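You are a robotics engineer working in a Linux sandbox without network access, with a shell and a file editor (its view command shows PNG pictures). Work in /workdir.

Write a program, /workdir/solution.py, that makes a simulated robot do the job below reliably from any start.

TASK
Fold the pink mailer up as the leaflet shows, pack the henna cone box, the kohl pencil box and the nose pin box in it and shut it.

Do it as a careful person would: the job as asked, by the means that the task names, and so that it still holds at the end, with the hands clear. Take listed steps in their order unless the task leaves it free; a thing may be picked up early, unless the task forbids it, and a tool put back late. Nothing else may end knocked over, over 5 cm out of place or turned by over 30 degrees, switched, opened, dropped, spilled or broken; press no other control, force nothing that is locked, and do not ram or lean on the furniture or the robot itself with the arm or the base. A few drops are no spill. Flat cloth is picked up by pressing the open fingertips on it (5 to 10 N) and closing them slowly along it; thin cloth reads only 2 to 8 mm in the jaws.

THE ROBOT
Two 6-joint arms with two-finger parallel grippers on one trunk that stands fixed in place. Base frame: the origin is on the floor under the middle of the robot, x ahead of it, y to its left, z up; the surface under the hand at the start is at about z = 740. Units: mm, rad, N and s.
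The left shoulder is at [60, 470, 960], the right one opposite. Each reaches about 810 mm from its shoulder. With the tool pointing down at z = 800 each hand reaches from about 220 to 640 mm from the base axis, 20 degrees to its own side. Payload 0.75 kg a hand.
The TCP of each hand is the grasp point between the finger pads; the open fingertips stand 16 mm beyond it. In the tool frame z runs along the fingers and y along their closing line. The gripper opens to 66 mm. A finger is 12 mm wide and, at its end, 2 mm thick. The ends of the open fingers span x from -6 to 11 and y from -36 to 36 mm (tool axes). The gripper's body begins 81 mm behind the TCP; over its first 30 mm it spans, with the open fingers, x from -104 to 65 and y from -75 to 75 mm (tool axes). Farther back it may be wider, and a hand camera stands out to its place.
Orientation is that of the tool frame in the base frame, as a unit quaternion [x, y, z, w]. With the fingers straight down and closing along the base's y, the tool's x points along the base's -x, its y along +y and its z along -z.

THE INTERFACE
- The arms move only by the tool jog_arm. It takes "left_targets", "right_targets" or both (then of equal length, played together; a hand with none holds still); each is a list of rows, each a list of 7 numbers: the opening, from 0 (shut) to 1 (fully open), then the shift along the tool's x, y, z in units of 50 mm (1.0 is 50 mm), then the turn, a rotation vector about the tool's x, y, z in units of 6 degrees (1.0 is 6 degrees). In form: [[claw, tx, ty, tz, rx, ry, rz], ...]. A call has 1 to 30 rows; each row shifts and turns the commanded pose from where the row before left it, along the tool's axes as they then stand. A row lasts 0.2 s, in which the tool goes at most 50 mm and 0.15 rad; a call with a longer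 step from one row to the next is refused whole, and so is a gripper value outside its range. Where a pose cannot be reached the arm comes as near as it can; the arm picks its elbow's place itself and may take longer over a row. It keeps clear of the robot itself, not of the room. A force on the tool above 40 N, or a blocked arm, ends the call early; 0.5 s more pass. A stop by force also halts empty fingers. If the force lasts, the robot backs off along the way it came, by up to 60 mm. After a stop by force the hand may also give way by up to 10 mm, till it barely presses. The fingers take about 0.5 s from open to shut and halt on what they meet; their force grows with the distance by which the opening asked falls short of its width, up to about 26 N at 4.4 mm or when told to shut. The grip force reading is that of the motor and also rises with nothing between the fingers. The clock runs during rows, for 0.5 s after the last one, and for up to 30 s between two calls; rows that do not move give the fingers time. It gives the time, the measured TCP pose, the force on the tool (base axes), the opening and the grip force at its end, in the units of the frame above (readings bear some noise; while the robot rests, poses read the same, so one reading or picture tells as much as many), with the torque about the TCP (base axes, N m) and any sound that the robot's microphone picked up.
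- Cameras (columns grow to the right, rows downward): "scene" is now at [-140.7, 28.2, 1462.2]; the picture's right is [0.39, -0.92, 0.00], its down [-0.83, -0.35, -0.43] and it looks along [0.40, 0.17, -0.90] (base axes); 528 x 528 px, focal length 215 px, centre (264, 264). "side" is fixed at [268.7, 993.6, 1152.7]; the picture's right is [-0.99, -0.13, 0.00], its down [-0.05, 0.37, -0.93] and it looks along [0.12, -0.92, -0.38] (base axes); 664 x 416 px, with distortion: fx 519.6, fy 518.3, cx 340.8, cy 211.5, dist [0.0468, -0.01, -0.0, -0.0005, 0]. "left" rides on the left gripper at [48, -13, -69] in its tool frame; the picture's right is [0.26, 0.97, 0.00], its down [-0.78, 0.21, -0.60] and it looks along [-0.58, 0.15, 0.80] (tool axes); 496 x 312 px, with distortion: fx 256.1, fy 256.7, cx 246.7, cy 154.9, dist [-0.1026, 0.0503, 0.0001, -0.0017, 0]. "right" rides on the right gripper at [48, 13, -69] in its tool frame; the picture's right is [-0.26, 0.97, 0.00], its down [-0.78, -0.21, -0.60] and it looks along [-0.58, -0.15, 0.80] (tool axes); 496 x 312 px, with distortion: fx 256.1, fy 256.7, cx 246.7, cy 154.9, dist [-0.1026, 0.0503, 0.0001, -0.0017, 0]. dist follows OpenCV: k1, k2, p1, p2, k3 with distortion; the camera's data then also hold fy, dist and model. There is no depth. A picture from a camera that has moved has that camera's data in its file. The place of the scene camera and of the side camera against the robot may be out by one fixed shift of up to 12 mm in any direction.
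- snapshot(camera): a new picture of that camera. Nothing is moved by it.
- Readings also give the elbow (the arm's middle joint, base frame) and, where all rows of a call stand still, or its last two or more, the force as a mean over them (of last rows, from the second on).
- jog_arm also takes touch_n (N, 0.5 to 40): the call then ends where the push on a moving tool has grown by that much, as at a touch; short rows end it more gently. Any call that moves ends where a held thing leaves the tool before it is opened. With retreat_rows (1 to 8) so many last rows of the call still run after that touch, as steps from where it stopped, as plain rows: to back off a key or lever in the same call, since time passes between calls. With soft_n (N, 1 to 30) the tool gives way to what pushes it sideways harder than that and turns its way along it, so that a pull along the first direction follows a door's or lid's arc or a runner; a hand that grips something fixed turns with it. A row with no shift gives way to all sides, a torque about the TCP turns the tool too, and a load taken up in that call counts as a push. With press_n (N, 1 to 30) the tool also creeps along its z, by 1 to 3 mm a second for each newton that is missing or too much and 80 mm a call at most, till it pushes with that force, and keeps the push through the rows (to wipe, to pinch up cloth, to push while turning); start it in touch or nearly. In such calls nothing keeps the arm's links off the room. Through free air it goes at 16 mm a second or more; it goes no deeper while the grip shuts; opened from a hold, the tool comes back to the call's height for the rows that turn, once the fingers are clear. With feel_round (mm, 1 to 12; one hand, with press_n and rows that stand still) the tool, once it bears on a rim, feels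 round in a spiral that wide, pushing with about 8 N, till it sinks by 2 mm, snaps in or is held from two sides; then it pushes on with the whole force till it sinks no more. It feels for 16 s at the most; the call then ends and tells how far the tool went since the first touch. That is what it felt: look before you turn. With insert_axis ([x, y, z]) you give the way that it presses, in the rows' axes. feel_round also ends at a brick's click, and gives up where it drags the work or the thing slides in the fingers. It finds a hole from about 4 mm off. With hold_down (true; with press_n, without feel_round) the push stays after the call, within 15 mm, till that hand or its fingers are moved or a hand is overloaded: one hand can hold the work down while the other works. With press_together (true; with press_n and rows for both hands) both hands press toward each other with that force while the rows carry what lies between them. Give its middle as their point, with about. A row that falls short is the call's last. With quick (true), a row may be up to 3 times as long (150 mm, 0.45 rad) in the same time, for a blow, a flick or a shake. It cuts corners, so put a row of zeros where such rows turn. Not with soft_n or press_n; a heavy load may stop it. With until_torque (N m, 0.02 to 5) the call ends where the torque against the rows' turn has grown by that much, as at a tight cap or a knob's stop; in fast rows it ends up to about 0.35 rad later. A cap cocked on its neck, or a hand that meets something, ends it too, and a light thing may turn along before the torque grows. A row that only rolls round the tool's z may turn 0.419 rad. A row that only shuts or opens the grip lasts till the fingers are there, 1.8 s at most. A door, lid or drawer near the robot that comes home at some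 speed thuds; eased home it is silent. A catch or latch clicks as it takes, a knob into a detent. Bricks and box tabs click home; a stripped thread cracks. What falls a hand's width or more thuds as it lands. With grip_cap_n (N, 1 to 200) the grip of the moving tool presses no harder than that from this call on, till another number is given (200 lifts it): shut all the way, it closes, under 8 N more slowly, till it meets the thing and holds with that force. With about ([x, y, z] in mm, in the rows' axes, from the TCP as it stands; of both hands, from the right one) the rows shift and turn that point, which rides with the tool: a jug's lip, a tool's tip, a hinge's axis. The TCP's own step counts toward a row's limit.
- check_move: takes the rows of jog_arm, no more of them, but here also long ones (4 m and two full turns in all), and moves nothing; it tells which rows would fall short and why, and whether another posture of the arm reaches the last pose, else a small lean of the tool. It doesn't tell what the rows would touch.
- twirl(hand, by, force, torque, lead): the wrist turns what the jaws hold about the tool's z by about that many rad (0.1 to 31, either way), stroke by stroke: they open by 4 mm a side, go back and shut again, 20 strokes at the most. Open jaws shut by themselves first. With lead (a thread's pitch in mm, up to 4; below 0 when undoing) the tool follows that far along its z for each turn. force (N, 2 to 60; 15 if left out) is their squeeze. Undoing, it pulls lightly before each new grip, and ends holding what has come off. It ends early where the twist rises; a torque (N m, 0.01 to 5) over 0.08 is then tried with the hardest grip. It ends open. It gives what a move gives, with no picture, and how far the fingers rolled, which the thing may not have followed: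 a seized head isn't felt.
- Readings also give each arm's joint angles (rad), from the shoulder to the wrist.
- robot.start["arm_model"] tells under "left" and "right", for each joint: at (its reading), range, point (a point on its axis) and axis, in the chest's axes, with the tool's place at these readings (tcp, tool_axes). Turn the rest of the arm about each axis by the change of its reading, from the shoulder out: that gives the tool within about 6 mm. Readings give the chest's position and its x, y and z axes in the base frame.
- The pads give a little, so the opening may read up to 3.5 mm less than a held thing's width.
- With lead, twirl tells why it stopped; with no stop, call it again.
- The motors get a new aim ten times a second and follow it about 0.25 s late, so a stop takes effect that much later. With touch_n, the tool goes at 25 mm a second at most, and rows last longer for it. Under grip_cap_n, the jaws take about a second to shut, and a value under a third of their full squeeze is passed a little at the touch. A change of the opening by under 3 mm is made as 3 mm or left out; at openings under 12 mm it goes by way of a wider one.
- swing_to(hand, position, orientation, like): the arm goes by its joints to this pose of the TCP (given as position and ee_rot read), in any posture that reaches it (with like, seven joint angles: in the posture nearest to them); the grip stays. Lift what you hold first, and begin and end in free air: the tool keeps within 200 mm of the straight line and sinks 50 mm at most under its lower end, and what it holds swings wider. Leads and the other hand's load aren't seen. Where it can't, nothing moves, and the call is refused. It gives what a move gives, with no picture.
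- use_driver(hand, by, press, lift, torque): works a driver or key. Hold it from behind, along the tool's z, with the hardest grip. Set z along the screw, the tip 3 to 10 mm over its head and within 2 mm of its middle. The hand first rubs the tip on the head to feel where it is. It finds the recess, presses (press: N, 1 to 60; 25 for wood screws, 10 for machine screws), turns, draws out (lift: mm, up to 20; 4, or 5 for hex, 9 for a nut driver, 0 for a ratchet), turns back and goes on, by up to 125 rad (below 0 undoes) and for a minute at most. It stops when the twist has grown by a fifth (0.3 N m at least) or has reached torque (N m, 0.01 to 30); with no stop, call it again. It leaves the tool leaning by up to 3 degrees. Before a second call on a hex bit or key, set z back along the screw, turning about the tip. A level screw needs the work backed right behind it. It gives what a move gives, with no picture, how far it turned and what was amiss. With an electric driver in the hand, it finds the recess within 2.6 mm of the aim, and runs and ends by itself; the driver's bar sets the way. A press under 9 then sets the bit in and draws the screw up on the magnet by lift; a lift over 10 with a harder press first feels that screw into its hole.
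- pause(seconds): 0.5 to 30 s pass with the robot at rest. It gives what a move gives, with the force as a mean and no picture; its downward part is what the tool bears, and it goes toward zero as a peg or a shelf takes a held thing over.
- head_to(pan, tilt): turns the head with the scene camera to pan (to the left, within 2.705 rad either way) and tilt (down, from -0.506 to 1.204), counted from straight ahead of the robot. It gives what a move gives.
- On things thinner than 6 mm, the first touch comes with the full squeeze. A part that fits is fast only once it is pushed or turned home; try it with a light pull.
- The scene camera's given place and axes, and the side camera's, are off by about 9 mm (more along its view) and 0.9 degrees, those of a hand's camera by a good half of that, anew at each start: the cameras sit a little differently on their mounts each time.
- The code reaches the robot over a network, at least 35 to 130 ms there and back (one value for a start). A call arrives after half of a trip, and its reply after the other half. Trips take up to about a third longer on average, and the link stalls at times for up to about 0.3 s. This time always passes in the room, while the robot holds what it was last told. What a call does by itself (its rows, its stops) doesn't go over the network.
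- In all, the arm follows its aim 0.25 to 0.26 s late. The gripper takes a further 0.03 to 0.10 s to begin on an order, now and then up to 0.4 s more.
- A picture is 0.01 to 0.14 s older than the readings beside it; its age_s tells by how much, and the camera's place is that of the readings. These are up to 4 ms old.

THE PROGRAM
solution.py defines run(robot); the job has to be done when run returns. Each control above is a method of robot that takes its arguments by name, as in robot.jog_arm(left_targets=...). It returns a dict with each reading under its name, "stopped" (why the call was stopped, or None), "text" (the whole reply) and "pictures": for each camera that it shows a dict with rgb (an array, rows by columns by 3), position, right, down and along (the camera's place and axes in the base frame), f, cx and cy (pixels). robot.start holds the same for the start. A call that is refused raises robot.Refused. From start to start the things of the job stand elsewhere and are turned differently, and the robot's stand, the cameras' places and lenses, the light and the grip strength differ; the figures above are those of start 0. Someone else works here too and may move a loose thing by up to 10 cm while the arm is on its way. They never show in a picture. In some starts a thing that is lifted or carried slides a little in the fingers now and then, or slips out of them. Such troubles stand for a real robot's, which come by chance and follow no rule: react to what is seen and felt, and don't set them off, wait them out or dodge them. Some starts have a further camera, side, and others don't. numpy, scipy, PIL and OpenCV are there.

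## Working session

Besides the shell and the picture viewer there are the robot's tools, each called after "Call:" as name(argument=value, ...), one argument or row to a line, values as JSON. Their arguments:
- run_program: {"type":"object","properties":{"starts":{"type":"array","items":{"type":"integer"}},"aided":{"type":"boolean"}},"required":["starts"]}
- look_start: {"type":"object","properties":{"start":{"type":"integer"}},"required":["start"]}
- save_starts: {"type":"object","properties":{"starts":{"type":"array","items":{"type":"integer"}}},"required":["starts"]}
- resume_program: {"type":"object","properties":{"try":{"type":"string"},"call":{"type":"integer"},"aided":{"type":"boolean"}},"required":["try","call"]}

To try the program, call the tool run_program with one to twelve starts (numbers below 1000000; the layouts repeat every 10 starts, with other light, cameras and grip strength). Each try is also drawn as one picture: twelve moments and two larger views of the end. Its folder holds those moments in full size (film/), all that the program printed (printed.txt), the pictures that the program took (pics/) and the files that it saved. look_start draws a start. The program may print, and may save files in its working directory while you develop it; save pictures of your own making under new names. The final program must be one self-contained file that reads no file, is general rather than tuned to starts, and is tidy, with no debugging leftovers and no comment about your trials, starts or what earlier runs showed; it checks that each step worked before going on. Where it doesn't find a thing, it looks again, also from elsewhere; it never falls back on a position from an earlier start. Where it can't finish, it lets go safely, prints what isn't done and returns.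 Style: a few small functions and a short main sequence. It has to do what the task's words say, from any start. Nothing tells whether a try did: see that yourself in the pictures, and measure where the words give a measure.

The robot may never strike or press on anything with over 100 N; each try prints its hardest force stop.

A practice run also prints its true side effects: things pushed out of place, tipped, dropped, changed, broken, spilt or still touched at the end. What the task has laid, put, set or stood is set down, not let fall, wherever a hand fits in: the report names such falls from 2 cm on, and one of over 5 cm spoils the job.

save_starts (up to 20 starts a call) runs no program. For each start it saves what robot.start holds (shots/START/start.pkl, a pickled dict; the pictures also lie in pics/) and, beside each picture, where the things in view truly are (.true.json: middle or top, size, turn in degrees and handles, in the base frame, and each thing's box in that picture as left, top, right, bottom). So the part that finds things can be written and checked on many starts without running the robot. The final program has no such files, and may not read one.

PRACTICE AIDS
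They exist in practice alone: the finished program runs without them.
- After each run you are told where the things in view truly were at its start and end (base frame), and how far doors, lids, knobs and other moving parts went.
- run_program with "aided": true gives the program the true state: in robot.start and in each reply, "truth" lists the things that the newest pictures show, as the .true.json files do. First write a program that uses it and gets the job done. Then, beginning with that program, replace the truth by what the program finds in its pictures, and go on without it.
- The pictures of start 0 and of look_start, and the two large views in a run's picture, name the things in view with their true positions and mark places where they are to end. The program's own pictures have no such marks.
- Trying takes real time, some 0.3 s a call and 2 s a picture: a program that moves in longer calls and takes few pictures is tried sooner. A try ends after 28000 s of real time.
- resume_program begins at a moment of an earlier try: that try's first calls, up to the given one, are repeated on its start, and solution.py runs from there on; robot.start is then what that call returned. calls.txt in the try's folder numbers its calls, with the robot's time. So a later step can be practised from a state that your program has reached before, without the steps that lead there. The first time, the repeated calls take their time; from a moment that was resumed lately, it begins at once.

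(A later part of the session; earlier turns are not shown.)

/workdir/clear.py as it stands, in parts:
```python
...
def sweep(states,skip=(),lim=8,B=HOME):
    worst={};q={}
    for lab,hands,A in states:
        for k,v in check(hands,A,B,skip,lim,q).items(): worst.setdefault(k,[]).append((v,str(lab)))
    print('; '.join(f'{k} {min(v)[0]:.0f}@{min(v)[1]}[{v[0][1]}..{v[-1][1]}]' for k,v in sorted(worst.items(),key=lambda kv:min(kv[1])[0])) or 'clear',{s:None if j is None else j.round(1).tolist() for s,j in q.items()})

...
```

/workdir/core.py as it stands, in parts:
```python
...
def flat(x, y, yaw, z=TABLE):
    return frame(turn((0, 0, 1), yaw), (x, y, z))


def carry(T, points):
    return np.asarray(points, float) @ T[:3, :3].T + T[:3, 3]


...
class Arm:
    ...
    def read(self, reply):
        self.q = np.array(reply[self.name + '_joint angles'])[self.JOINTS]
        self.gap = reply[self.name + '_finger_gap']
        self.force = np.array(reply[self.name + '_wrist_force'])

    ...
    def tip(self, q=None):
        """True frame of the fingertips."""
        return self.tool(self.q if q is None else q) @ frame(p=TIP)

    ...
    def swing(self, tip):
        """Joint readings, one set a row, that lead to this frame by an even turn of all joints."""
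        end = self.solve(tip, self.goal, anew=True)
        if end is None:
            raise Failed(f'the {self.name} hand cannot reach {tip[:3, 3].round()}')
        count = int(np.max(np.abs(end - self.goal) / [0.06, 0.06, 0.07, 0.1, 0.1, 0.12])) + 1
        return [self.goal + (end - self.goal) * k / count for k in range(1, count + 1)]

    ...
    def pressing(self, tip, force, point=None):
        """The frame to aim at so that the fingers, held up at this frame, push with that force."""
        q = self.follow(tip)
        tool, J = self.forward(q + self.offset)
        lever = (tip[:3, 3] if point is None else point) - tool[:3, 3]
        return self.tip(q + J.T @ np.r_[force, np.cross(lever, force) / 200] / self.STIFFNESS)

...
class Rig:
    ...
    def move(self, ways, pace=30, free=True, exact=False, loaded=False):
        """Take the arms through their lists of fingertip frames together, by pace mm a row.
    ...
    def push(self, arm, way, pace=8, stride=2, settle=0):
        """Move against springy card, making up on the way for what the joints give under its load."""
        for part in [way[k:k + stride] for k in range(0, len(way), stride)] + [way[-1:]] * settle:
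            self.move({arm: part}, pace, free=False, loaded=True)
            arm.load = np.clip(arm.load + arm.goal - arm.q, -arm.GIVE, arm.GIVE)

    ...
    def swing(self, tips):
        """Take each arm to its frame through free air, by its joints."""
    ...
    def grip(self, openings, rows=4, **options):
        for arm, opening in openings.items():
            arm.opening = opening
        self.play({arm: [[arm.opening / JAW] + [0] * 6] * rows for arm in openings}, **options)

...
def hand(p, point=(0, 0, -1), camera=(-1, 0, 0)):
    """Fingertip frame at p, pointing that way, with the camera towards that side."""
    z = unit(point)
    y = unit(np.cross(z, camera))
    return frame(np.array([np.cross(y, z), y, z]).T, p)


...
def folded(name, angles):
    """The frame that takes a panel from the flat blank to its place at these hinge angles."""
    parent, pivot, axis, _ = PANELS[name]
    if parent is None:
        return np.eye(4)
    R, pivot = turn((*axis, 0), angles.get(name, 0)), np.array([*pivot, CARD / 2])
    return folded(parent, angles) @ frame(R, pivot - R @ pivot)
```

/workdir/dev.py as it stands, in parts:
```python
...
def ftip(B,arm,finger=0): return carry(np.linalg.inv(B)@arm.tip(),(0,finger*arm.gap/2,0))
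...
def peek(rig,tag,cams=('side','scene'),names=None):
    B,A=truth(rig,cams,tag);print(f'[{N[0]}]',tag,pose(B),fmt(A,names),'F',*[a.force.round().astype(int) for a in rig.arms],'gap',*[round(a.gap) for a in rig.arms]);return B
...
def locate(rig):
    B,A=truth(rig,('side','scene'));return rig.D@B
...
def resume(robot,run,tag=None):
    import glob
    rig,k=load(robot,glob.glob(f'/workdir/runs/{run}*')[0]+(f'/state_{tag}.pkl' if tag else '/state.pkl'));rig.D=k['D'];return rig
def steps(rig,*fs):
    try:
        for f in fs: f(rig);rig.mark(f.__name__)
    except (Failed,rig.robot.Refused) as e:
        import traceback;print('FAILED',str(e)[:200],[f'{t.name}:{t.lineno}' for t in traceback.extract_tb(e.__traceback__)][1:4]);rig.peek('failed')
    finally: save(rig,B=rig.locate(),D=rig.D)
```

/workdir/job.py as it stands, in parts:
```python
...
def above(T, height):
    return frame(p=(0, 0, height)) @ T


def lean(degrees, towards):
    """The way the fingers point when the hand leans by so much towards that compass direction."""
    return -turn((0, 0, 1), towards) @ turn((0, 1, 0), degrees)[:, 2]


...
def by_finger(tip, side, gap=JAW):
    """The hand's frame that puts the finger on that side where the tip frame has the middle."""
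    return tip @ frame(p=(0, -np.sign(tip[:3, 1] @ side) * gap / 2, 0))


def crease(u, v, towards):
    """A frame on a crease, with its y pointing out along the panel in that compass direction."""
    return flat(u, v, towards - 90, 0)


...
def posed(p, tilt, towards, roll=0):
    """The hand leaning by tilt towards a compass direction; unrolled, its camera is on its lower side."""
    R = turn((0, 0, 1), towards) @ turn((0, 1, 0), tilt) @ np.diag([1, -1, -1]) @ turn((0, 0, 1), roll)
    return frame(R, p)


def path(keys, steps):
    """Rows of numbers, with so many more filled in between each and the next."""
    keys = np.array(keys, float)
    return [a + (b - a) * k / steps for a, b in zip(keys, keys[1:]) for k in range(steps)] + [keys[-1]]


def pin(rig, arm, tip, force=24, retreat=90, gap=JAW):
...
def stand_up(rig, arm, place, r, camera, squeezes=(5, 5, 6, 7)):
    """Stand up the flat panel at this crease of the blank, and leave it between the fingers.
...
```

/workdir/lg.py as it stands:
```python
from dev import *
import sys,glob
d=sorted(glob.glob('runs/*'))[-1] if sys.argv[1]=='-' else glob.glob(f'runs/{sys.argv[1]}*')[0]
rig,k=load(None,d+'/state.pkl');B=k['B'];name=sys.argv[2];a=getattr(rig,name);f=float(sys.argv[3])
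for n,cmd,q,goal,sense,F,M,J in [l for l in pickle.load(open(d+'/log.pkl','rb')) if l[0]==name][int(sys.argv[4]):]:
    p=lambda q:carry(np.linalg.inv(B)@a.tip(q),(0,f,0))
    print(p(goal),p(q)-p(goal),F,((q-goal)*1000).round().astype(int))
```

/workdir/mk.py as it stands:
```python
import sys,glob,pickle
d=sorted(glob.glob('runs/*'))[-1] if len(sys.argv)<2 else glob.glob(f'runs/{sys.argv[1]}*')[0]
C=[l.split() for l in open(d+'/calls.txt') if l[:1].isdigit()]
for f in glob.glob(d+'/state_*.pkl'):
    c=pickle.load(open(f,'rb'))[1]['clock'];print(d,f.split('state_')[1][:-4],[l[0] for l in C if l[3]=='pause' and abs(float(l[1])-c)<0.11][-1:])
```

```bash
cd /workdir
cat > exp1.py <<'E'
from job import *
def on_inner(s, o, i, x, share=0.5, off=0.5):
    """A place on the upper face of the inner wall, x from its hinge."""
    A = {('outer', s): o, ('top', s): i * share, ('inner', s): i * (1 - share)}
    return carry(folded(('inner', s), A), (0, s * (168 + x), -off))
def side_hand(s,p,tilt,gap,finger=1):
    M=crease(0,0,90*s)
    T=hand(carry(np.linalg.inv(M),p), lean(tilt, 90), (-s, 0, 0))
    return M@by_finger(T,(0,finger,0),gap)
def prep(rig,arm):
    s=arm.side
    place = crease(0, 164.5 * s, 90 * s)
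    stand_up(rig, arm, place, 65.7, -s, (5, 5, 6, 7))
    B=rig.locate();N='Lo Lt Li Ro Rt Ri front back Lfe Lbe Rfe Rbe'
    rig.peek('stood',names=N)
    def held(o): return B@side_hand(s,(0,s*(98.3+66*np.cos(np.radians(o))),46+66*np.sin(np.radians(o))),0,0)
    rig.move({arm:[held(0)]},pace=5,free=False)
    rig.grip({arm:0},rows=3,grip_cap_n=12)
    rig.push(arm,[held(o) for o in (15,30,45,60)],pace=6)
    rig.peek('raised',names=N)
    rig.grip({arm:28},rows=2,grip_cap_n=200)
    for ks in (((75,25,5),(90,30,15)),((90,55,30),(90,80,40)),((90,105,30),(90,125,20))):
        rig.push(arm,[B@side_hand(s,on_inner(s,o,i,42,off=1),t,28) for o,i,t in ks],pace=6)
        rig.peek('over',names=N)
    rig.robot.pause(seconds=4)
    rig.move({arm:[B@side_hand(s,on_inner(s,o,i,42,off=1),t,28) for o,i,t in ((85,110,25),(70,95,30),(55,80,30),(45,70,30))]},pace=8,free=False)
    rig.move({arm:[above(arm.tip(arm.goal),50)]})
E
cat > t8.py <<'E'
from clear import *
from exp1 import *
B=flat(370,15,0)
A={'front':78,**{(w+' ear',t):88 for w in ('front','back') for t in (1,-1)}}
P={-1:(B@posed((25,-45,3),25,-70,180),66)}
SK=('tip','fin+/table','fin-/table','fin+/base','fin-/base','Rfin+/back','Rfin-/back')
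sweep([(k,{1:(B@side_hand(1,on_inner(1,k[0],k[1],42,off=1),k[2],28),28),**P},{**A,('outer',1):k[0],('top',1):k[1]/2,('inner',1):k[1]/2}) for k in ((75,25,5),(90,30,15),(90,55,30),(90,80,40),(90,105,30),(90,125,20))],skip=SK,B=B,lim=14)
E
python t8.py
cat > solution.py <<'E'
import sys; sys.path.insert(0,'/workdir')
from dev import *
from exp1 import *
def run(robot):
    rig=resume(robot,'041','ears_r');L,R=rig.arms
    def pinned(rig): pin(rig,R,rig.locate()@posed((25,-45,3),25,-70,180),retreat=110)
    def prep_l(rig): prep(rig,L)
    steps(rig,pinned,prep_l)
E
```

```text
Rfin-/Rfe 0@(75, 25, 5)[(75, 25, 5)..(90, 125, 20)]; Lfin+/Li 3@(90, 125, 20)[(75, 25, 5)..(90, 125, 20)]; Lfin+/Lt 10@(90, 125, 20)[(90, 125, 20)..(90, 125, 20)]; Lfin-/Li 11@(90, 30, 15)[(90, 30, 15)..(90, 55, 30)]; Rfin+/Rbe 12@(75, 25, 5)[(75, 25, 5)..(90, 125, 20)] {1: [0.8, 0.6, 1.6, 0.4, 0.7, 0.6], -1: [0.8, 0.9, 1.3, 0.5, 0.8, 1.6]}
```

```bash
cd /workdir && sed -i 's/posed((25,-45,3),25,-70,180)/posed((40,-40,3),25,-60,180)/' t8.py solution.py && python t8.py
```

```text
Lfin+/Li 3@(90, 125, 20)[(75, 25, 5)..(90, 125, 20)]; Lfin+/Lt 10@(90, 125, 20)[(90, 125, 20)..(90, 125, 20)]; Lfin-/Li 11@(90, 30, 15)[(90, 30, 15)..(90, 55, 30)] {1: [0.8, 0.6, 1.6, 0.4, 0.7, 0.6], -1: [0.7, 0.9, 1.1, 0.5, 1.0, 1.5]}
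```

Call:
resume_program(
  try="041_start16",
  call=265,
  aided=true,
)

```text
start 16: the program ran to its end; ended at 549 s after 67 calls; force stops 0; side effects: eid box is still touched; eid box back is still touched; picture: runs/042_start16/film.png
truly, at the start (base frame, mm): pink mailer middle [330.0, 42.0, 741.0], turned -94.0 degrees; henna cone box middle [614.0, 385.0, 749.0], turned -178.0 degrees; pink mailer inside top [334.0, 42.0, 743.0], turned -94.0 degrees; kohl pencil box middle [559.0, -178.0, 748.0], turned -93.0 degrees; nose pin box middle [668.0, -114.0, 749.0], turned 90.0 degrees; pink mailer left outer wall middle [339.0, 172.0, 741.0], turned to -0.0 degrees (shut 90.0, open 0.0); pink mailer left wall top middle [341.0, 207.0, 741.0], turned to 0.0 degrees (shut 90.0, open 0.0); pink mailer left front ear middle [252.0, 168.0, 741.0], turned to -0.0 degrees (shut 90.0, open 0.0); pink mailer left inner wall middle [343.0, 241.0, 741.0], turned to 0.0 degrees (shut 90.0, open 0.0); pink mailer left back ear middle [424.0, 157.0, 741.0], turned to 0.0 degrees (shut 90.0, open 0.0); pink mailer front wall middle [243.0, 48.0, 741.0], turned to -0.0 degrees (shut 90.0, open 0.0); pink mailer right outer wall middle [322.0, -87.0, 741.0], turned to -0.0 degrees (shut 90.0, open 0.0); pink mailer right front ear middle [236.0, -72.0, 741.0], turned to -0.0 degrees (shut 90.0, open 0.0); pink mailer right wall top middle [320.0, -122.0, 741.0], turned to 0.0 degrees (shut 90.0, open 0.0); pink mailer right inner wall middle [317.0, -156.0, 741.0], turned to 0.0 degrees (shut 90.0, open 0.0); pink mailer back wall middle [418.0, 37.0, 741.0], turned to -0.0 degrees (shut 90.0, open 0.0)
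truly, at the end (base frame, mm): pink mailer middle [363.0, 16.0, 741.0], turned -93.0 degrees; henna cone box middle [614.0, 385.0, 749.0], turned -178.0 degrees; pink mailer inside top [367.0, 16.0, 743.0], turned -93.0 degrees; kohl pencil box middle [272.0, -388.0, 748.0], turned 90.0 degrees; nose pin box middle [668.0, -114.0, 749.0], turned 90.0 degrees; pink mailer right back ear middle [445.0, -83.0, 767.0], turned to 90.6 degrees (shut 90.0, open 0.0); pink mailer back wall middle [451.0, 12.0, 741.0], turned to -0.0 degrees (shut 90.0, open 0.0); pink mailer right outer wall middle [357.0, -114.0, 742.0], turned to 0.1 degrees (shut 90.0, open 0.0); pink mailer right front ear middle [320.0, -80.0, 776.0], turned to 84.0 degrees (shut 90.0, open 0.0); pink mailer left inner wall middle [371.0, 188.0, 801.0], turned to 42.4 degrees (shut 90.0, open 0.0); pink mailer front wall middle [300.0, 19.0, 772.0], turned to 78.4 degrees (shut 90.0, open 0.0); pink mailer right wall top middle [355.0, -149.0, 742.0], turned to -0.0 degrees (shut 90.0, open 0.0); pink mailer left wall top middle [370.0, 174.0, 770.0], turned to 0.6 degrees (shut 90.0, open 0.0); pink mailer left front ear middle [329.0, 115.0, 776.0], turned to 82.8 degrees (shut 90.0, open 0.0); pink mailer lid middle [537.0, 8.0, 741.0], turned to 0.0 degrees (shut 90.0, open 0.0); pink mailer right lid wing middle [532.0, -102.0, 742.0], turned to 0.1 degrees (shut 90.0, open 0.0)
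truly, parts that move: pink mailer left outer wall turns from 90 (shut) to 0 (open) degrees: -0 at the start, -0 to 59.9 on the way, 25.7 at the end; pink mailer left wall top turns from 90 (shut) to 0 (open) degrees: 0 at the start, -0.7 to 14.6 on the way, 0.6 at the end; pink mailer left front ear turns from 90 (shut) to 0 (open) degrees: -0 at the start, -0 to 82.9 on the way, 82.8 at the end; pink mailer left inner wall turns from 90 (shut) to 0 (open) degrees: 0 at the start, -0.5 to 79.5 on the way, 42.4 at the end; pink mailer left back ear turns from 90 (shut) to 0 (open) degrees: 0 at the start, 0 to 89.4 on the way, 89.3 at the end; pink mailer front wall turns from 90 (shut) to 0 (open) degrees: -0 at the start, -0 to 86.3 on the way, 78.4 at the end; pink mailer right outer wall turns from 90 (shut) to 0 (open) degrees: -0 at the start, -0 to 0.2 on the way, 0.1 at the end; pink mailer right front ear turns from 90 (shut) to 0 (open) degrees: -0 at the start, -7.3 to 145.4 on the way, 84 at the end
pin [ 4.6  5.8 23.4] [ 1.7 -1.3  0.9]
[1] == pinned [362.9  16.8  -2.5] Rbe=91 Rfe=84 Lbe=89 front=78 Lfe=83 F [ 0  0 -3] [ 5  6 23] gap 66 65
lift 1 [39.1, 36.0, 35.7, 35.7] 36.0 [-0.2  7.1 -1.7]
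lift 1 [42.2, 33.7, 33.7, 33.7, 33.3, 21.8, 2.7] 2.7 [-0.2  1.3 -2.9]
[2] stood [362.6  15.8  -2.7] Li=77 Lt=12 Rbe=91 Lo=3 back=-0 Lfe=83 Ro=0 Rfe=84 Lbe=89 front=78 Rt=-0 F [-2  5  2] [ 1  1 26] gap 28 65
[3] raised [362.6  15.9  -2.7] Li=30 Lt=0 Rbe=91 back=-0 Lo=60 Ro=0 Lfe=83 Rfe=84 front=78 Rt=-0 Lbe=89 F [-2  3 -3] [ 1  1 27] gap 2 65
[4] over [362.6  15.9  -2.7] Rbe=91 back=-0 Ro=0 Rfe=84 Lfe=83 front=78 Rt=-0 Li=42 Lo=26 Lbe=89 Lt=1 F [1 0 2] [ 0  1 25] gap 28 65
[5] over [362.6  15.9  -2.7] Rbe=91 back=-0 Lfe=83 Ro=0 Rfe=84 front=78 Lo=26 Lbe=89 Li=42 Lt=1 Rt=-0 F [ 1 -2  2] [ 0  1 24] gap 28 65
[6] over [362.6  15.9  -2.7] Rbe=91 back=-0 Lfe=83 front=78 Lo=26 Ro=0 Rfe=84 Lbe=89 Lt=1 Li=42 Rt=-0 F [-3  5  2] [ 1  2 24] gap 28 65
[7] == prep_l [362.7  15.9  -2.7] Rbe=91 Rfe=84 Li=42 front=78 Lt=1 Lfe=83 F [ 0  0 -3] [ 1  1 24] gap 28 65
```

```bash
cd /workdir && python mk.py && python - <<'E'
s=open('exp1.py').read()
s=s.replace("46+66*np.sin","30+66*np.sin").replace("(15,30,45,60)],pace=6)","(15,30,45,60,75,90)],pace=6)")
s=s.replace("""    rig.grip({arm:28},rows=2,grip_cap_n=200)
    for ks in (((75,25,5),(90,30,15)),((90,55,30),(90,80,40)),((90,105,30),(90,125,20))):
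        rig.push(arm,[B@side_hand(s,on_inner(s,o,i,42,off=1),t,28) for o,i,t in ks],pace=6)
""","""    rig.move({arm:[(B@side_hand(s,on_inner(s,90,5,28,off=1),3,28),28)]},pace=4,free=False)
    rig.peek('open',names=N)
    for ks in (((90,20,10,32),(90,40,20,37)),((90,60,30,42),(90,82,40,42)),((90,105,30,42),(90,125,20,42))):
        rig.push(arm,[B@side_hand(s,on_inner(s,o,i,x,off=1),t,28) for o,i,t,x in ks],pace=6)
""")
open('exp1.py','w').write(s)
E
cat > solution.py <<'E'
import sys; sys.path.insert(0,'/workdir')
from dev import *
from exp1 import *
def run(robot):
    rig=resume(robot,'042','pinned');L,R=rig.arms
    def prep_l(rig): prep(rig,L)
    steps(rig,prep_l)
E
```

```text
runs/042_start16 prep_l ['330']
runs/042_start16 pinned ['276']
```

Call:
resume_program(
  try="042_start16",
  call=276,
  aided=true,
)

```text
start 16: the program ran to its end; ended at 548 s after 59 calls; force stops 0; side effects: eid box is still touched; eid box back is still touched; picture: runs/043_start16/film.png
truly, at the start (base frame, mm): pink mailer middle [330.0, 42.0, 741.0], turned -94.0 degrees; henna cone box middle [614.0, 385.0, 749.0], turned -178.0 degrees; pink mailer inside top [334.0, 42.0, 743.0], turned -94.0 degrees; kohl pencil box middle [559.0, -178.0, 748.0], turned -93.0 degrees; nose pin box middle [668.0, -114.0, 749.0], turned 90.0 degrees; pink mailer left outer wall middle [339.0, 172.0, 741.0], turned to -0.0 degrees (shut 90.0, open 0.0); pink mailer left wall top middle [341.0, 207.0, 741.0], turned to 0.0 degrees (shut 90.0, open 0.0); pink mailer left front ear middle [252.0, 168.0, 741.0], turned to -0.0 degrees (shut 90.0, open 0.0); pink mailer left inner wall middle [343.0, 241.0, 741.0], turned to 0.0 degrees (shut 90.0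, open 0.0); pink mailer left back ear middle [424.0, 157.0, 741.0], turned to 0.0 degrees (shut 90.0, open 0.0); pink mailer front wall middle [243.0, 48.0, 741.0], turned to -0.0 degrees (shut 90.0, open 0.0); pink mailer right outer wall middle [322.0, -87.0, 741.0], turned to -0.0 degrees (shut 90.0, open 0.0); pink mailer right front ear middle [236.0, -72.0, 741.0], turned to -0.0 degrees (shut 90.0, open 0.0); pink mailer right wall top middle [320.0, -122.0, 741.0], turned to 0.0 degrees (shut 90.0, open 0.0); pink mailer right inner wall middle [317.0, -156.0, 741.0], turned to 0.0 degrees (shut 90.0, open 0.0); pink mailer back wall middle [418.0, 37.0, 741.0], turned to -0.0 degrees (shut 90.0, open 0.0)
truly, at the end (base frame, mm): pink mailer middle [363.0, 16.0, 741.0], turned -93.0 degrees; henna cone box middle [614.0, 385.0, 749.0], turned -178.0 degrees; pink mailer inside top [367.0, 16.0, 743.0], turned -93.0 degrees; kohl pencil box middle [272.0, -388.0, 748.0], turned 90.0 degrees; nose pin box middle [668.0, -114.0, 749.0], turned 90.0 degrees; pink mailer right back ear middle [445.0, -83.0, 767.0], turned to 90.6 degrees (shut 90.0, open 0.0); pink mailer back wall middle [451.0, 12.0, 741.0], turned to -0.0 degrees (shut 90.0, open 0.0); pink mailer left inner wall middle [369.0, 147.0, 821.0], turned to 66.9 degrees (shut 90.0, open 0.0); pink mailer right outer wall middle [357.0, -114.0, 742.0], turned to 0.1 degrees (shut 90.0, open 0.0); pink mailer right front ear middle [320.0, -80.0, 776.0], turned to 84.0 degrees (shut 90.0, open 0.0); pink mailer left wall top middle [369.0, 159.0, 791.0], turned to 1.5 degrees (shut 90.0, open 0.0); pink mailer front wall middle [300.0, 19.0, 772.0], turned to 78.3 degrees (shut 90.0, open 0.0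); pink mailer right wall top middle [355.0, -149.0, 742.0], turned to -0.0 degrees (shut 90.0, open 0.0); pink mailer left front ear middle [329.0, 115.0, 776.0], turned to 82.9 degrees (shut 90.0, open 0.0); pink mailer lid middle [537.0, 8.0, 741.0], turned to 0.0 degrees (shut 90.0, open 0.0); pink mailer left outer wall middle [368.0, 135.0, 765.0], turned to 47.7 degrees (shut 90.0, open 0.0)
truly, parts that move: pink mailer left outer wall turns from 90 (shut) to 0 (open) degrees: -0 at the start, -0 to 91.9 on the way, 47.7 at the end; pink mailer left wall top turns from 90 (shut) to 0 (open) degrees: 0 at the start, -3 to 14.8 on the way, 1.5 at the end; pink mailer left front ear turns from 90 (shut) to 0 (open) degrees: -0 at the start, -0 to 98.5 on the way, 82.9 at the end; pink mailer left inner wall turns from 90 (shut) to 0 (open) degrees: 0 at the start, -0.6 to 115.9 on the way, 66.9 at the end; pink mailer left back ear turns from 90 (shut) to 0 (open) degrees: 0 at the start, 0 to 89.3 on the way, 89.3 at the end; pink mailer front wall turns from 90 (shut) to 0 (open) degrees: -0 at the start, -0 to 78.4 on the way, 78.3 at the end; pink mailer right outer wall turns from 90 (shut) to 0 (open) degrees: -0 at the start, -0 to 0.1 on the way, 0.1 at the end; pink mailer right front ear turns from 90 (shut) to 0 (open) degrees: -0 at the start, -0 to 84.1 on the way, 84 at the end
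lift 1 [37.4, 34.0, 34.0, 34.0] 34.0 [ 0.9  7.8 -1.6]
lift 1 [42.8, 34.7, 34.3, 34.3, 34.0, 20.7, 3.1] 2.7 [ 1.2 -0.5 -1.7]
[1] stood [362.5  15.9  -2.6] Li=76 Lt=11 Rbe=91 Lo=2 back=-0 Lfe=83 Ro=0 Rfe=84 Lbe=89 front=78 Rt=-0 F [-3  6  1] [ 1  0 26] gap 28 65
[2] raised [362.5  15.8  -2.6] Li=7 Lt=-3 Rbe=91 back=-0 Lo=88 Lfe=89 Ro=0 Rfe=84 Lbe=89 front=78 Rt=-0 F [-4  6  0] [ 0  1 26] gap 2 65
[3] open [362.6  15.9  -2.7] Li=36 Lt=2 Rbe=91 back=-0 Lo=79 Lfe=87 Ro=0 Rfe=84 front=78 Lbe=89 Rt=-0 F [-3  4  0] [ 1  1 26] gap 29 65
[4] over [362.5  15.8  -2.6] Li=41 Rbe=91 Lt=3 back=-0 Lo=88 Ro=0 Lfe=89 Rfe=84 front=78 Rt=-0 Lbe=89 F [ 3 -4 -1] [ 1  0 26] gap 29 65
[5] over [362.6  15.8  -2.7] Li=73 Lt=11 Rbe=91 back=-0 Lo=92 Lfe=98 Ro=0 Rfe=84 front=78 Lbe=89 Rt=-0 F [1 0 2] [ 2  1 25] gap 28 65
[6] over [362.6  15.9  -2.7] Li=115 Lt=12 Lo=91 Rbe=91 back=-0 Lfe=92 front=78 Ro=0 Rfe=84 Lbe=89 Rt=-0 F [-4  3  3] [ 1  1 26] gap 28 65
[7] == prep_l [362.5  15.8  -2.7] Rbe=91 Li=67 Rfe=84 Lt=2 front=78 Lfe=83 Lo=48 F [ 0  0 -3] [ 1  1 24] gap 29 65
```

```bash
cd /workdir && python mk.py && cat >> exp1.py <<'E'
def close_keys(s):
    keys=[(40,60,0.02,38,10,66),(60,68,0.05,38,10,66),(85,72,0.1,40,10,66),(90,95,0.13,42,10,62),(90,120,0.12,44,5,52),(90,145,0.12,46,0,36),(90,165,0.25,48,0,22),(90,180,0.5,48,0,10)]
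    return [(side_hand(s,on_inner(s,o,i,x,sh,off=0.5),t,g,-1),g,o,i,sh) for o,i,sh,x,t,g in path(keys,2)]
def close_side(rig,arm):
    s=arm.side;B=rig.locate();N='Lo Lt Li Ro Rt Ri front back Lfe Lbe Rfe Rbe'
    K=[(B@T,g) for T,g,*_ in close_keys(s)]
    rig.grip({arm:66},rows=1,grip_cap_n=200)
    rig.swing({arm:above(K[0][0],45)})
    rig.move({arm:K[:1]})
    for k in range(1,len(K),2):
        rig.push(arm,K[k:k+2],pace=6);rig.peek(f'close{k+1}',names=N);print([l for l in rig.reply['text'].splitlines() if 'click' in l or 'sound' in l or 'hear' in l])
    rig.grip({arm:0},rows=4);rig.peek('shut',names=N);print(rig.reply['text'][-400:], list(rig.reply))
    rig.robot.pause(seconds=4)
    rig.grip({arm:30},rows=3);rig.peek('open',names=N)
    rig.move({arm:[above(K[-1][0],90)]},pace=12)
E
cat > t8.py <<'E'
from clear import *
from exp1 import *
B=flat(370,15,0)
A={'front':78,**{(w+' ear',t):88 for w in ('front','back') for t in (1,-1)}}
P={-1:(B@posed((40,-40,3),25,-60,180),66)}
SK=('tip','fin+/table','fin-/table','fin+/base','fin-/base','Rfin+/back','Rfin-/back')
sweep([(j,{1:(B@T,g),**P},{**A,('outer',1):o,('top',1):i*sh,('inner',1):i*(1-sh)}) for j,(T,g,o,i,sh) in enumerate(close_keys(1))],skip=SK,B=B,lim=14)
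for T,g,*_ in close_keys(1): print(carry(T,[(0,-g/2,0),(0,g/2,0)]).round()[:,1:].tolist(),end=' ')
E
python t8.py
cat > solution.py <<'E'
import sys; sys.path.insert(0,'/workdir')
from dev import *
from exp1 import *
def run(robot):
    rig=resume(robot,'043','prep_l');L,R=rig.arms
    def close_l(rig): close_side(rig,L)
    steps(rig,close_l)
E
```

```text
runs/043_start16 prep_l ['333']
Lfin-/Li 0@0[0..14]; Lfin+/Lo 0@14[7..14]; Lfin+/Lt 1@14[7..14]; Lfin+/Lfe 2@14[8..14]; Lfin-/Lt 2@14[12..14]; Lfin-/Lfe 6@14[13..14]; Lfin+/Li 6@11[8..14]; Lfin-/Lo 7@14[13..14]; hands 12@11[10..12] {1: [0.9, 0.7, 1.5, 0.0, 0.9, 0.9], -1: [0.7, 0.9, 1.1, 0.5, 1.0, 1.5]}
[[147.0, 84.0], [212.0, 73.0]] [[129.0, 91.0], [194.0, 79.0]] [[111.0, 93.0], [176.0, 82.0]] [[89.0, 93.0], [154.0, 82.0]] [[68.0, 88.0], [133.0, 77.0]] [[60.0, 79.0], [123.0, 68.0]] [[55.0, 69.0], [116.0, 59.0]] [[55.0, 60.0], [112.0, 53.0]] [[58.0, 51.0], [109.0, 46.0]] [[62.0, 42.0], [106.0, 40.0]] [[68.0, 34.0], [104.0, 34.0]] [[73.0, 29.0], [102.0, 29.0]] [[80.0, 24.0], [102.0, 24.0]] [[84.0, 20.0], [100.0, 20.0]] [[90.0, 17.0], [100.0, 17.0]] 
```

Call:
resume_program(
  try="043_start16",
  call=333,
  aided=true,
)

```text
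start 16: the program ran to its end; ended at 565 s after 26 calls; force stops 1, the hardest at 44 N; side effects: eid box is still touched; eid box back is still touched; eid box left side is still touched; eid box left inner is still touched; picture: runs/044_start16/film.png
truly, at the start (base frame, mm): pink mailer middle [330.0, 42.0, 741.0], turned -94.0 degrees; henna cone box middle [614.0, 385.0, 749.0], turned -178.0 degrees; pink mailer inside top [334.0, 42.0, 743.0], turned -94.0 degrees; kohl pencil box middle [559.0, -178.0, 748.0], turned -93.0 degrees; nose pin box middle [668.0, -114.0, 749.0], turned 90.0 degrees; pink mailer left outer wall middle [339.0, 172.0, 741.0], turned to -0.0 degrees (shut 90.0, open 0.0); pink mailer left wall top middle [341.0, 207.0, 741.0], turned to 0.0 degrees (shut 90.0, open 0.0); pink mailer left front ear middle [252.0, 168.0, 741.0], turned to -0.0 degrees (shut 90.0, open 0.0); pink mailer left inner wall middle [343.0, 241.0, 741.0], turned to 0.0 degrees (shut 90.0, open 0.0); pink mailer left back ear middle [424.0, 157.0, 741.0], turned to 0.0 degrees (shut 90.0, open 0.0); pink mailer front wall middle [243.0, 48.0, 741.0], turned to -0.0 degrees (shut 90.0, open 0.0); pink mailer right outer wall middle [322.0, -87.0, 741.0], turned to -0.0 degrees (shut 90.0, open 0.0); pink mailer right front ear middle [236.0, -72.0, 741.0], turned to -0.0 degrees (shut 90.0, open 0.0); pink mailer right wall top middle [320.0, -122.0, 741.0], turned to 0.0 degrees (shut 90.0, open 0.0); pink mailer right inner wall middle [317.0, -156.0, 741.0], turned to 0.0 degrees (shut 90.0, open 0.0); pink mailer back wall middle [418.0, 37.0, 741.0], turned to -0.0 degrees (shut 90.0, open 0.0)
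truly, at the end (base frame, mm): pink mailer middle [363.0, 16.0, 742.0], turned -93.0 degrees; henna cone box middle [614.0, 385.0, 749.0], turned -178.0 degrees; pink mailer inside top [367.0, 16.0, 743.0], turned -93.0 degrees; kohl pencil box middle [272.0, -388.0, 748.0], turned 90.0 degrees; nose pin box middle [668.0, -114.0, 749.0], turned 90.0 degrees; pink mailer left inner wall middle [366.0, 88.0, 792.0], turned to 120.6 degrees (shut 90.0, open 0.0); pink mailer left wall top middle [367.0, 113.0, 808.0], turned to 7.2 degrees (shut 90.0, open 0.0); pink mailer left outer wall middle [367.0, 114.0, 773.0], turned to 90.3 degrees (shut 90.0, open 0.0); pink mailer left front ear middle [330.0, 112.0, 775.0], turned to 89.9 degrees (shut 90.0, open 0.0); pink mailer right back ear middle [445.0, -83.0, 767.0], turned to 90.6 degrees (shut 90.0, open 0.0); pink mailer back wall middle [451.0, 12.0, 741.0], turned to -0.0 degrees (shut 90.0, open 0.0); pink mailer left back ear middle [453.0, 107.0, 767.0], turned to 89.3 degrees (shut 90.0, open 0.0); pink mailer right outer wall middle [357.0, -114.0, 742.0], turned to 0.1 degrees (shut 90.0, open 0.0); pink mailer right front ear middle [322.0, -80.0, 775.0], turned to 84.0 degrees (shut 90.0, open 0.0); pink mailer front wall middle [301.0, 18.0, 772.0], turned to 80.9 degrees (shut 90.0, open 0.0); pink mailer right wall top middle [355.0, -149.0, 742.0], turned to -0.0 degrees (shut 90.0, open 0.0)
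truly, parts that move: pink mailer left outer wall turns from 90 (shut) to 0 (open) degrees: -0 at the start, -0 to 91.9 on the way, 90.3 at the end; pink mailer left wall top turns from 90 (shut) to 0 (open) degrees: 0 at the start, -3 to 14.8 on the way, 7.2 at the end; pink mailer left front ear turns from 90 (shut) to 0 (open) degrees: -0 at the start, -0 to 99.7 on the way, 89.9 at the end; pink mailer left inner wall turns from 90 (shut) to 0 (open) degrees: 0 at the start, -0.6 to 120.6 on the way, 120.6 at the end; pink mailer left back ear turns from 90 (shut) to 0 (open) degrees: 0 at the start, 0 to 89.3 on the way, 89.3 at the end; pink mailer front wall turns from 90 (shut) to 0 (open) degrees: -0 at the start, -0 to 80.9 on the way, 80.9 at the end; pink mailer right outer wall turns from 90 (shut) to 0 (open) degrees: -0 at the start, -0 to 0.1 on the way, 0.1 at the end; pink mailer right front ear turns from 90 (shut) to 0 (open) degrees: -0 at the start, -0 to 84 on the way, 84 at the end
[1] close2 [362.6  15.8  -2.7] Li=70 Lt=2 Rbe=91 back=-0 Lo=60 Lfe=83 Ro=0 Rfe=84 front=78 Lbe=89 Rt=-0 F [-3  2  1] [ 1  1 24] gap 66 65
[]
[2] close4 [362.6  15.9  -2.7] Li=78 Lt=3 Rbe=91 back=-0 Lo=79 Lfe=86 Ro=0 Rfe=84 Lbe=89 front=78 Rt=-0 F [-3  4  1] [ 1  1 25] gap 66 65
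[]
[3] close6 [362.7  15.8  -2.7] Li=96 Lt=5 Lo=83 Lfe=88 Rbe=91 back=-0 Ro=0 Lbe=89 Rfe=84 front=78 Rt=-0 F [-3  4  1] [ 2  2 25] gap 62 65
[]
[4] close8 [362.5  16.   -2.6] Li=109 Lt=7 Lo=85 Lfe=94 Rbe=91 back=-0 Lbe=89 Ro=0 Rfe=84 front=79 Rt=-0 F [-2  3  5] [ 1  2 26] gap 52 65
[]
[5] close10 [362.5  15.9  -2.6] Li=121 Lt=-3 Lo=89 Lfe=100 Rbe=91 back=-0 Lbe=89 Ro=0 Rfe=84 front=80 Rt=-0 F [-6  2 18] [ 4  5 20] gap 45 65
[]
FAILED a move was cut short: stopped in row 5 (left hand): the force on the tool passed its limit at 44 N (the readings are from after the stop); the commanded pose is now the measured one ['close_l:6', 'close_side:39', 'push:289']
[6] failed [362.6  15.9  -2.7] Li=121 Lt=7 Lo=90 Lfe=90 Rbe=91 Lbe=89 Rfe=84 front=81 F [0 1 1] [ 9  7 16] gap 39 66
```

```bash
cd /workdir && python - <<'E'
import glob,cv2,numpy as np
d=sorted(glob.glob('runs/*'))[-1]
f=[sorted(glob.glob(f'{d}/s{n:03d}*.jpg'))[0] for n in (3,4,5,6)]
ims=[cv2.resize(cv2.imread(x)[170:330,290:470],None,fx=3.5,fy=3.5,interpolation=cv2.INTER_CUBIC) for x in f]
cv2.imwrite('v/a.png',np.vstack([np.hstack(ims[:2]),np.hstack(ims[2:])]))
E
python lg.py - left 0 -9; ls runs/044*/pics | head -30
```

```text
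[ -0.1 116.5 148.7] [-0.2  0.1  1.8] [ 2.  -0.6 -2.1] [ 2 -4 -2 -8  4 13]
[ -0.  179.4 123.5] [-2.9 -2.1 -0.3] [-3.5  2.7 -0.7] [5 1 1 7 4 1]
[ -0.  179.4  78.4] [-1.8 -1.6  2. ] [-0.1 -0.2  1.4] [ 5 -5  1  2  4 -1]
[ -0.  143.4  87.5] [-1.7  0.7 -1.2] [-2.8  2.5  0.6] [  0   2   1   4   5 -11]
[-0.  99.9 82.7] [-1.8 -0.5  0.3] [-2.7  3.7  1.3] [ 5 -1  0 -6  4 10]
[-0.  85.3 64. ] [ 1.3 -0.3 -0.1] [-3.4  4.1  1.2] [-2  0  2  3 -7  6]
[-0.  83.3 48.5] [ 0.3 -3.5  2.4] [-2.4  3.3  4.6] [  2  -5   1   9 -11  -7]
[-0.  86.2 34.4] [ 0.8 -9.4 15.1] [-6.1  2.1 18.2] [  9 -27  -9   8   3   6]
385_side.json
385_side.png
386_scene.json
386_scene.png
391_side.json
391_side.png
392_scene.json
392_scene.png
394_side.json
394_side.png
395_scene.json
395_scene.png
397_side.json
397_side.png
398_scene.json
398_scene.png
400_side.json
400_side.png
401_scene.json
401_scene.png
403_side.json
403_side.png
404_scene.json
404_scene.png
407_side.json
407_side.png
408_scene.json
408_scene.png
409_side.json
409_side.png
```

View /workdir/v/a.png

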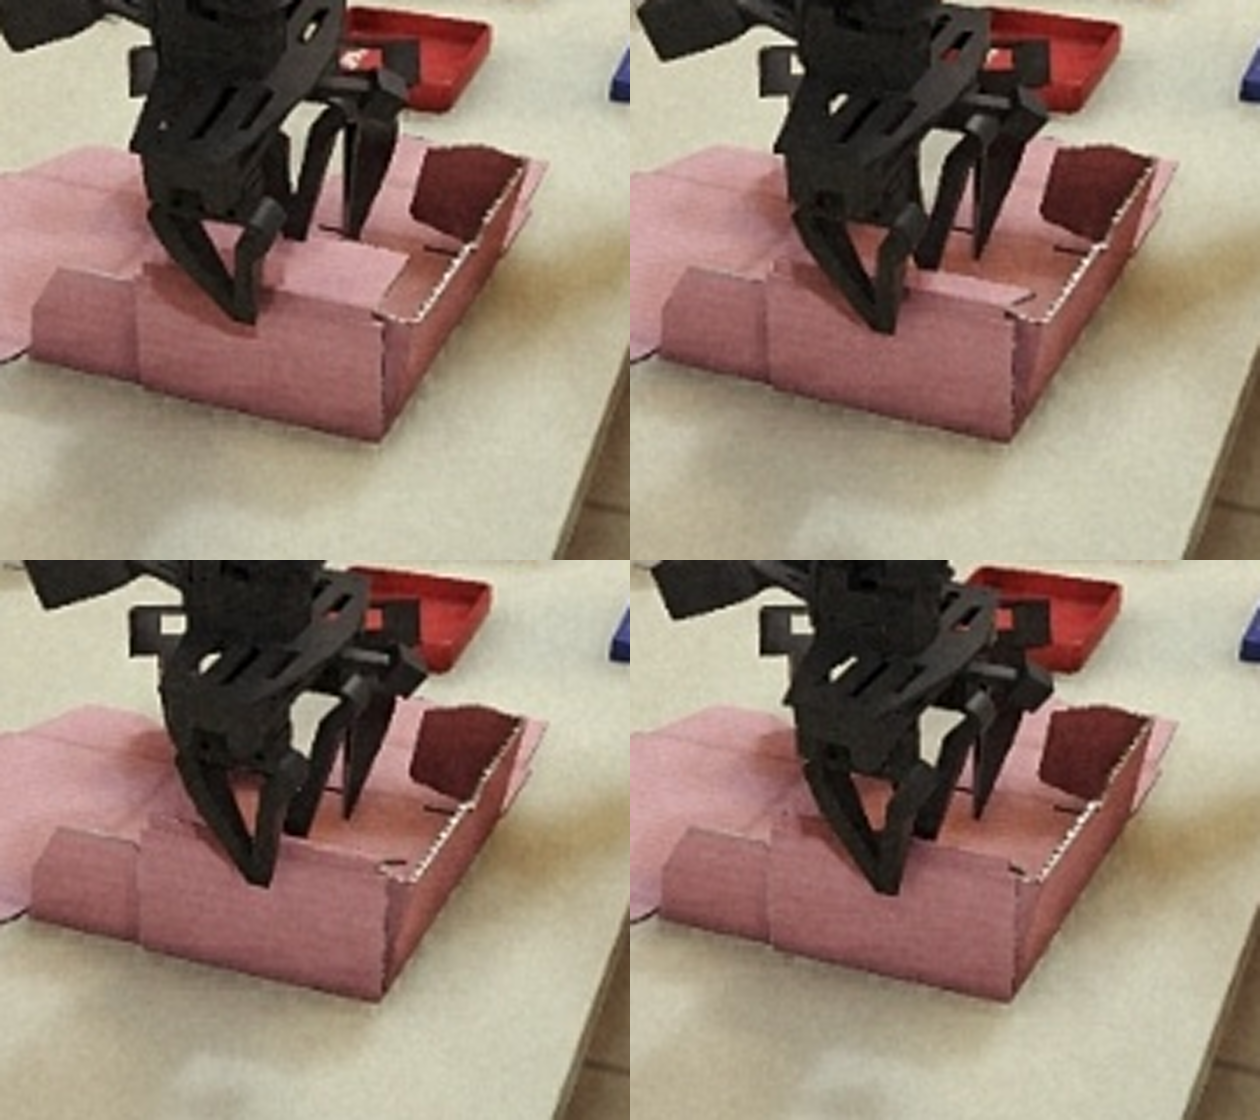

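```bash
cd /workdir && python - <<'E'
s=open('exp1.py').read()
s=s[:s.index('def close_keys')]+'''def close_keys(s):
    # inner fingertip v, w; outer fingertip v; tilt; force inwards, down
    keys=[(147,84,212,10,0,0),(111,93,176,10,1,0),(70,88,132,18,2,0),(58,77,104,25,3,1),(57,68,100,18,6,3),(59,52,100,8,6,5),(65,39,100,2,6,8),(75,29,100,0,6,12),(84,22,100,0,5,14),(90,19,100,0,4,14)]
    out=[]
    for v,w,vo,t,fi,fd in path(keys,2):
        g=min(66,(vo-v)/np.cos(np.radians(t)))
        out.append((side_hand(s,(0,s*v,w),t,g,-1),g,np.array([0,-s*fi,-fd])))
    return out
def close_side(rig,arm):
    s=arm.side;B=rig.locate();N='Lo Lt Li front back Lfe Lbe' if s>0 else 'Ro Rt Ri front back Rfe Rbe'
    K=close_keys(s)
    rig.grip({arm:66},rows=1,grip_cap_n=200)
    rig.swing({arm:above(B@K[0][0],45)})
    rig.move({arm:[B@K[0][0]]})
    for k in range(1,len(K),2):
        rig.move({arm:[(arm.pressing(B@T,B[:3,:3]@F),g) for T,g,F in K[k:k+2]]},pace=5,free=False);rig.peek(f'close{k+1}',names=N)
        print('   ',ftip(B,arm,-1),ftip(B,arm,1),[l for l in rig.reply['text'].splitlines() if 'click' in l or 'sound' in l or 'hear' in l])
    rig.grip({arm:0},rows=4);rig.peek('shut',names=N);print(rig.reply['text'][-400:], list(rig.reply))
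    rig.robot.pause(seconds=4)
    rig.move({arm:[(B@K[-1][0],30)]},pace=3,free=False);rig.peek('open',names=N)
    rig.move({arm:[above(B@K[-1][0],90)]},pace=12)
'''
s=s.replace("from job import *","from job import *\nfrom dev import ftip")
open('exp1.py','w').write(s)
E
```

```text
(no output)
```

Call:
resume_program(
  try="043_start16",
  call=333,
  aided=true,
)

```text
start 16: the program ran to its end; ended at 568 s after 32 calls; force stops 1, the hardest at 50 N; side effects: eid box is still touched; eid box back is still touched; eid box left side is still touched; eid box left inner is still touched; picture: runs/045_start16/film.png
truly, at the start (base frame, mm): pink mailer middle [330.0, 42.0, 741.0], turned -94.0 degrees; henna cone box middle [614.0, 385.0, 749.0], turned -178.0 degrees; pink mailer inside top [334.0, 42.0, 743.0], turned -94.0 degrees; kohl pencil box middle [559.0, -178.0, 748.0], turned -93.0 degrees; nose pin box middle [668.0, -114.0, 749.0], turned 90.0 degrees; pink mailer left outer wall middle [339.0, 172.0, 741.0], turned to -0.0 degrees (shut 90.0, open 0.0); pink mailer left wall top middle [341.0, 207.0, 741.0], turned to 0.0 degrees (shut 90.0, open 0.0); pink mailer left front ear middle [252.0, 168.0, 741.0], turned to -0.0 degrees (shut 90.0, open 0.0); pink mailer left inner wall middle [343.0, 241.0, 741.0], turned to 0.0 degrees (shut 90.0, open 0.0); pink mailer left back ear middle [424.0, 157.0, 741.0], turned to 0.0 degrees (shut 90.0, open 0.0); pink mailer front wall middle [243.0, 48.0, 741.0], turned to -0.0 degrees (shut 90.0, open 0.0); pink mailer right outer wall middle [322.0, -87.0, 741.0], turned to -0.0 degrees (shut 90.0, open 0.0); pink mailer right front ear middle [236.0, -72.0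, 741.0], turned to -0.0 degrees (shut 90.0, open 0.0); pink mailer right wall top middle [320.0, -122.0, 741.0], turned to 0.0 degrees (shut 90.0, open 0.0); pink mailer right inner wall middle [317.0, -156.0, 741.0], turned to 0.0 degrees (shut 90.0, open 0.0); pink mailer back wall middle [418.0, 37.0, 741.0], turned to -0.0 degrees (shut 90.0, open 0.0)
truly, at the end (base frame, mm): pink mailer middle [362.0, 16.0, 741.0], turned -93.0 degrees; henna cone box middle [614.0, 385.0, 749.0], turned -178.0 degrees; pink mailer inside top [366.0, 16.0, 743.0], turned -93.0 degrees; kohl pencil box middle [272.0, -388.0, 748.0], turned 90.0 degrees; nose pin box middle [668.0, -114.0, 749.0], turned 90.0 degrees; pink mailer left inner wall middle [365.0, 82.0, 796.0], turned to 113.4 degrees (shut 90.0, open 0.0); pink mailer left wall top middle [367.0, 110.0, 808.0], turned to 2.9 degrees (shut 90.0, open 0.0); pink mailer left outer wall middle [367.0, 112.0, 773.0], turned to 93.7 degrees (shut 90.0, open 0.0); pink mailer left front ear middle [326.0, 105.0, 776.0], turned to 107.0 degrees (shut 90.0, open 0.0); pink mailer right back ear middle [445.0, -83.0, 767.0], turned to 90.6 degrees (shut 90.0, open 0.0); pink mailer back wall middle [450.0, 12.0, 741.0], turned to 0.0 degrees (shut 90.0, open 0.0); pink mailer right outer wall middle [356.0, -114.0, 742.0], turned to 0.1 degrees (shut 90.0, open 0.0); pink mailer left back ear middle [453.0, 107.0, 767.0], turned to 89.3 degrees (shut 90.0, open 0.0); pink mailer right front ear middle [319.0, -80.0, 776.0], turned to 84.0 degrees (shut 90.0, open 0.0); pink mailer front wall middle [299.0, 19.0, 772.0], turned to 77.0 degrees (shut 90.0, open 0.0); pink mailer right wall top middle [355.0, -149.0, 742.0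], turned to -0.0 degrees (shut 90.0, open 0.0)
truly, parts that move: pink mailer left outer wall turns from 90 (shut) to 0 (open) degrees: -0 at the start, -0 to 95.5 on the way, 93.7 at the end; pink mailer left wall top turns from 90 (shut) to 0 (open) degrees: 0 at the start, 0 to 9 on the way, 2.9 at the end; pink mailer left front ear turns from 90 (shut) to 0 (open) degrees: -0 at the start, -0 to 119.3 on the way, 107 at the end; pink mailer left inner wall turns from 90 (shut) to 0 (open) degrees: 0 at the start, 0 to 113.4 on the way, 113.4 at the end; pink mailer left back ear turns from 90 (shut) to 0 (open) degrees: 0 at the start, 0 to 89.3 on the way, 89.3 at the end; pink mailer front wall turns from 90 (shut) to 0 (open) degrees: -0 at the start, -0 to 78.3 on the way, 77 at the end; pink mailer right outer wall turns from 90 (shut) to 0 (open) degrees: -0 at the start, -0 to 0.1 on the way, 0.1 at the end; pink mailer right front ear turns from 90 (shut) to 0 (open) degrees: -0 at the start, -0 to 84 on the way, 84 at the end
[1] close2 [362.7  15.9  -2.7] Li=68 Lt=2 back=-0 Lo=61 Lfe=83 front=78 Lbe=89 F [-3  2  0] [ 1  1 24] gap 66 65
    [ -3.3 110.   92.7] [ -2.7 175.   81.5] []
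[2] close4 [362.6  15.9  -2.7] Li=78 Lt=3 Lo=78 back=-0 Lfe=86 Lbe=89 front=78 F [-2  3  2] [ 1  1 25] gap 66 65
    [-3.2 66.4 88.7] [ -2.7 129.1  68.2] []
[3] close6 [362.5  15.9  -2.6] Li=84 Lt=3 Lo=87 Lfe=89 back=-0 Lbe=89 front=78 F [0 0 2] [ 2  2 26] gap 51 65
    [-1.1 56.  77.3] [ -0.8 102.1  55.6] []
[4] close8 [362.6  15.8  -2.7] Lt=4 Li=88 Lo=94 Lfe=109 back=-0 Lbe=89 front=78 F [-2  7  4] [ 0  0 26] gap 46 65
    [-4.2 52.3 68.3] [-4.  95.9 53.8] []
[5] close10 [362.6  15.8  -2.7] Lt=9 Li=101 Lo=95 Lfe=119 back=-0 Lbe=89 front=78 F [-3  8  9] [ 2  3 24] gap 41 65
    [-4.  54.7 55.7] [-3.7 95.1 49.7] []
[6] close12 [362.6  15.8  -2.7] Lt=9 Li=103 Lo=96 Lfe=119 back=-0 Lbe=89 front=78 F [-9 16 24] [ 3  4 20] gap 39 65
    [-4.3 54.1 53.8] [-3.9 93.4 51.5] []
[7] close14 [362.6  15.8  -2.7] Lt=5 Li=108 Lo=95 Lfe=115 back=-0 Lbe=89 front=78 F [-10  14  33] [ 4  2 19] gap 38 65
    [-3.9 55.3 53.5] [-3.5 93.7 52. ] []
FAILED a move was cut short: stopped in row 4 (left hand): the force on the tool passed its limit at 50 N (the readings are from after the stop); the commanded pose is now the measured one ['close_l:6', 'close_side:45', 'move:269']
[8] failed [362.5  15.8  -2.7] Li=113 Lt=3 Lo=94 Lfe=107 Rbe=91 Lbe=89 Rfe=84 front=77 F [-1  1  3] [ 3  2 14] gap 41 66
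```

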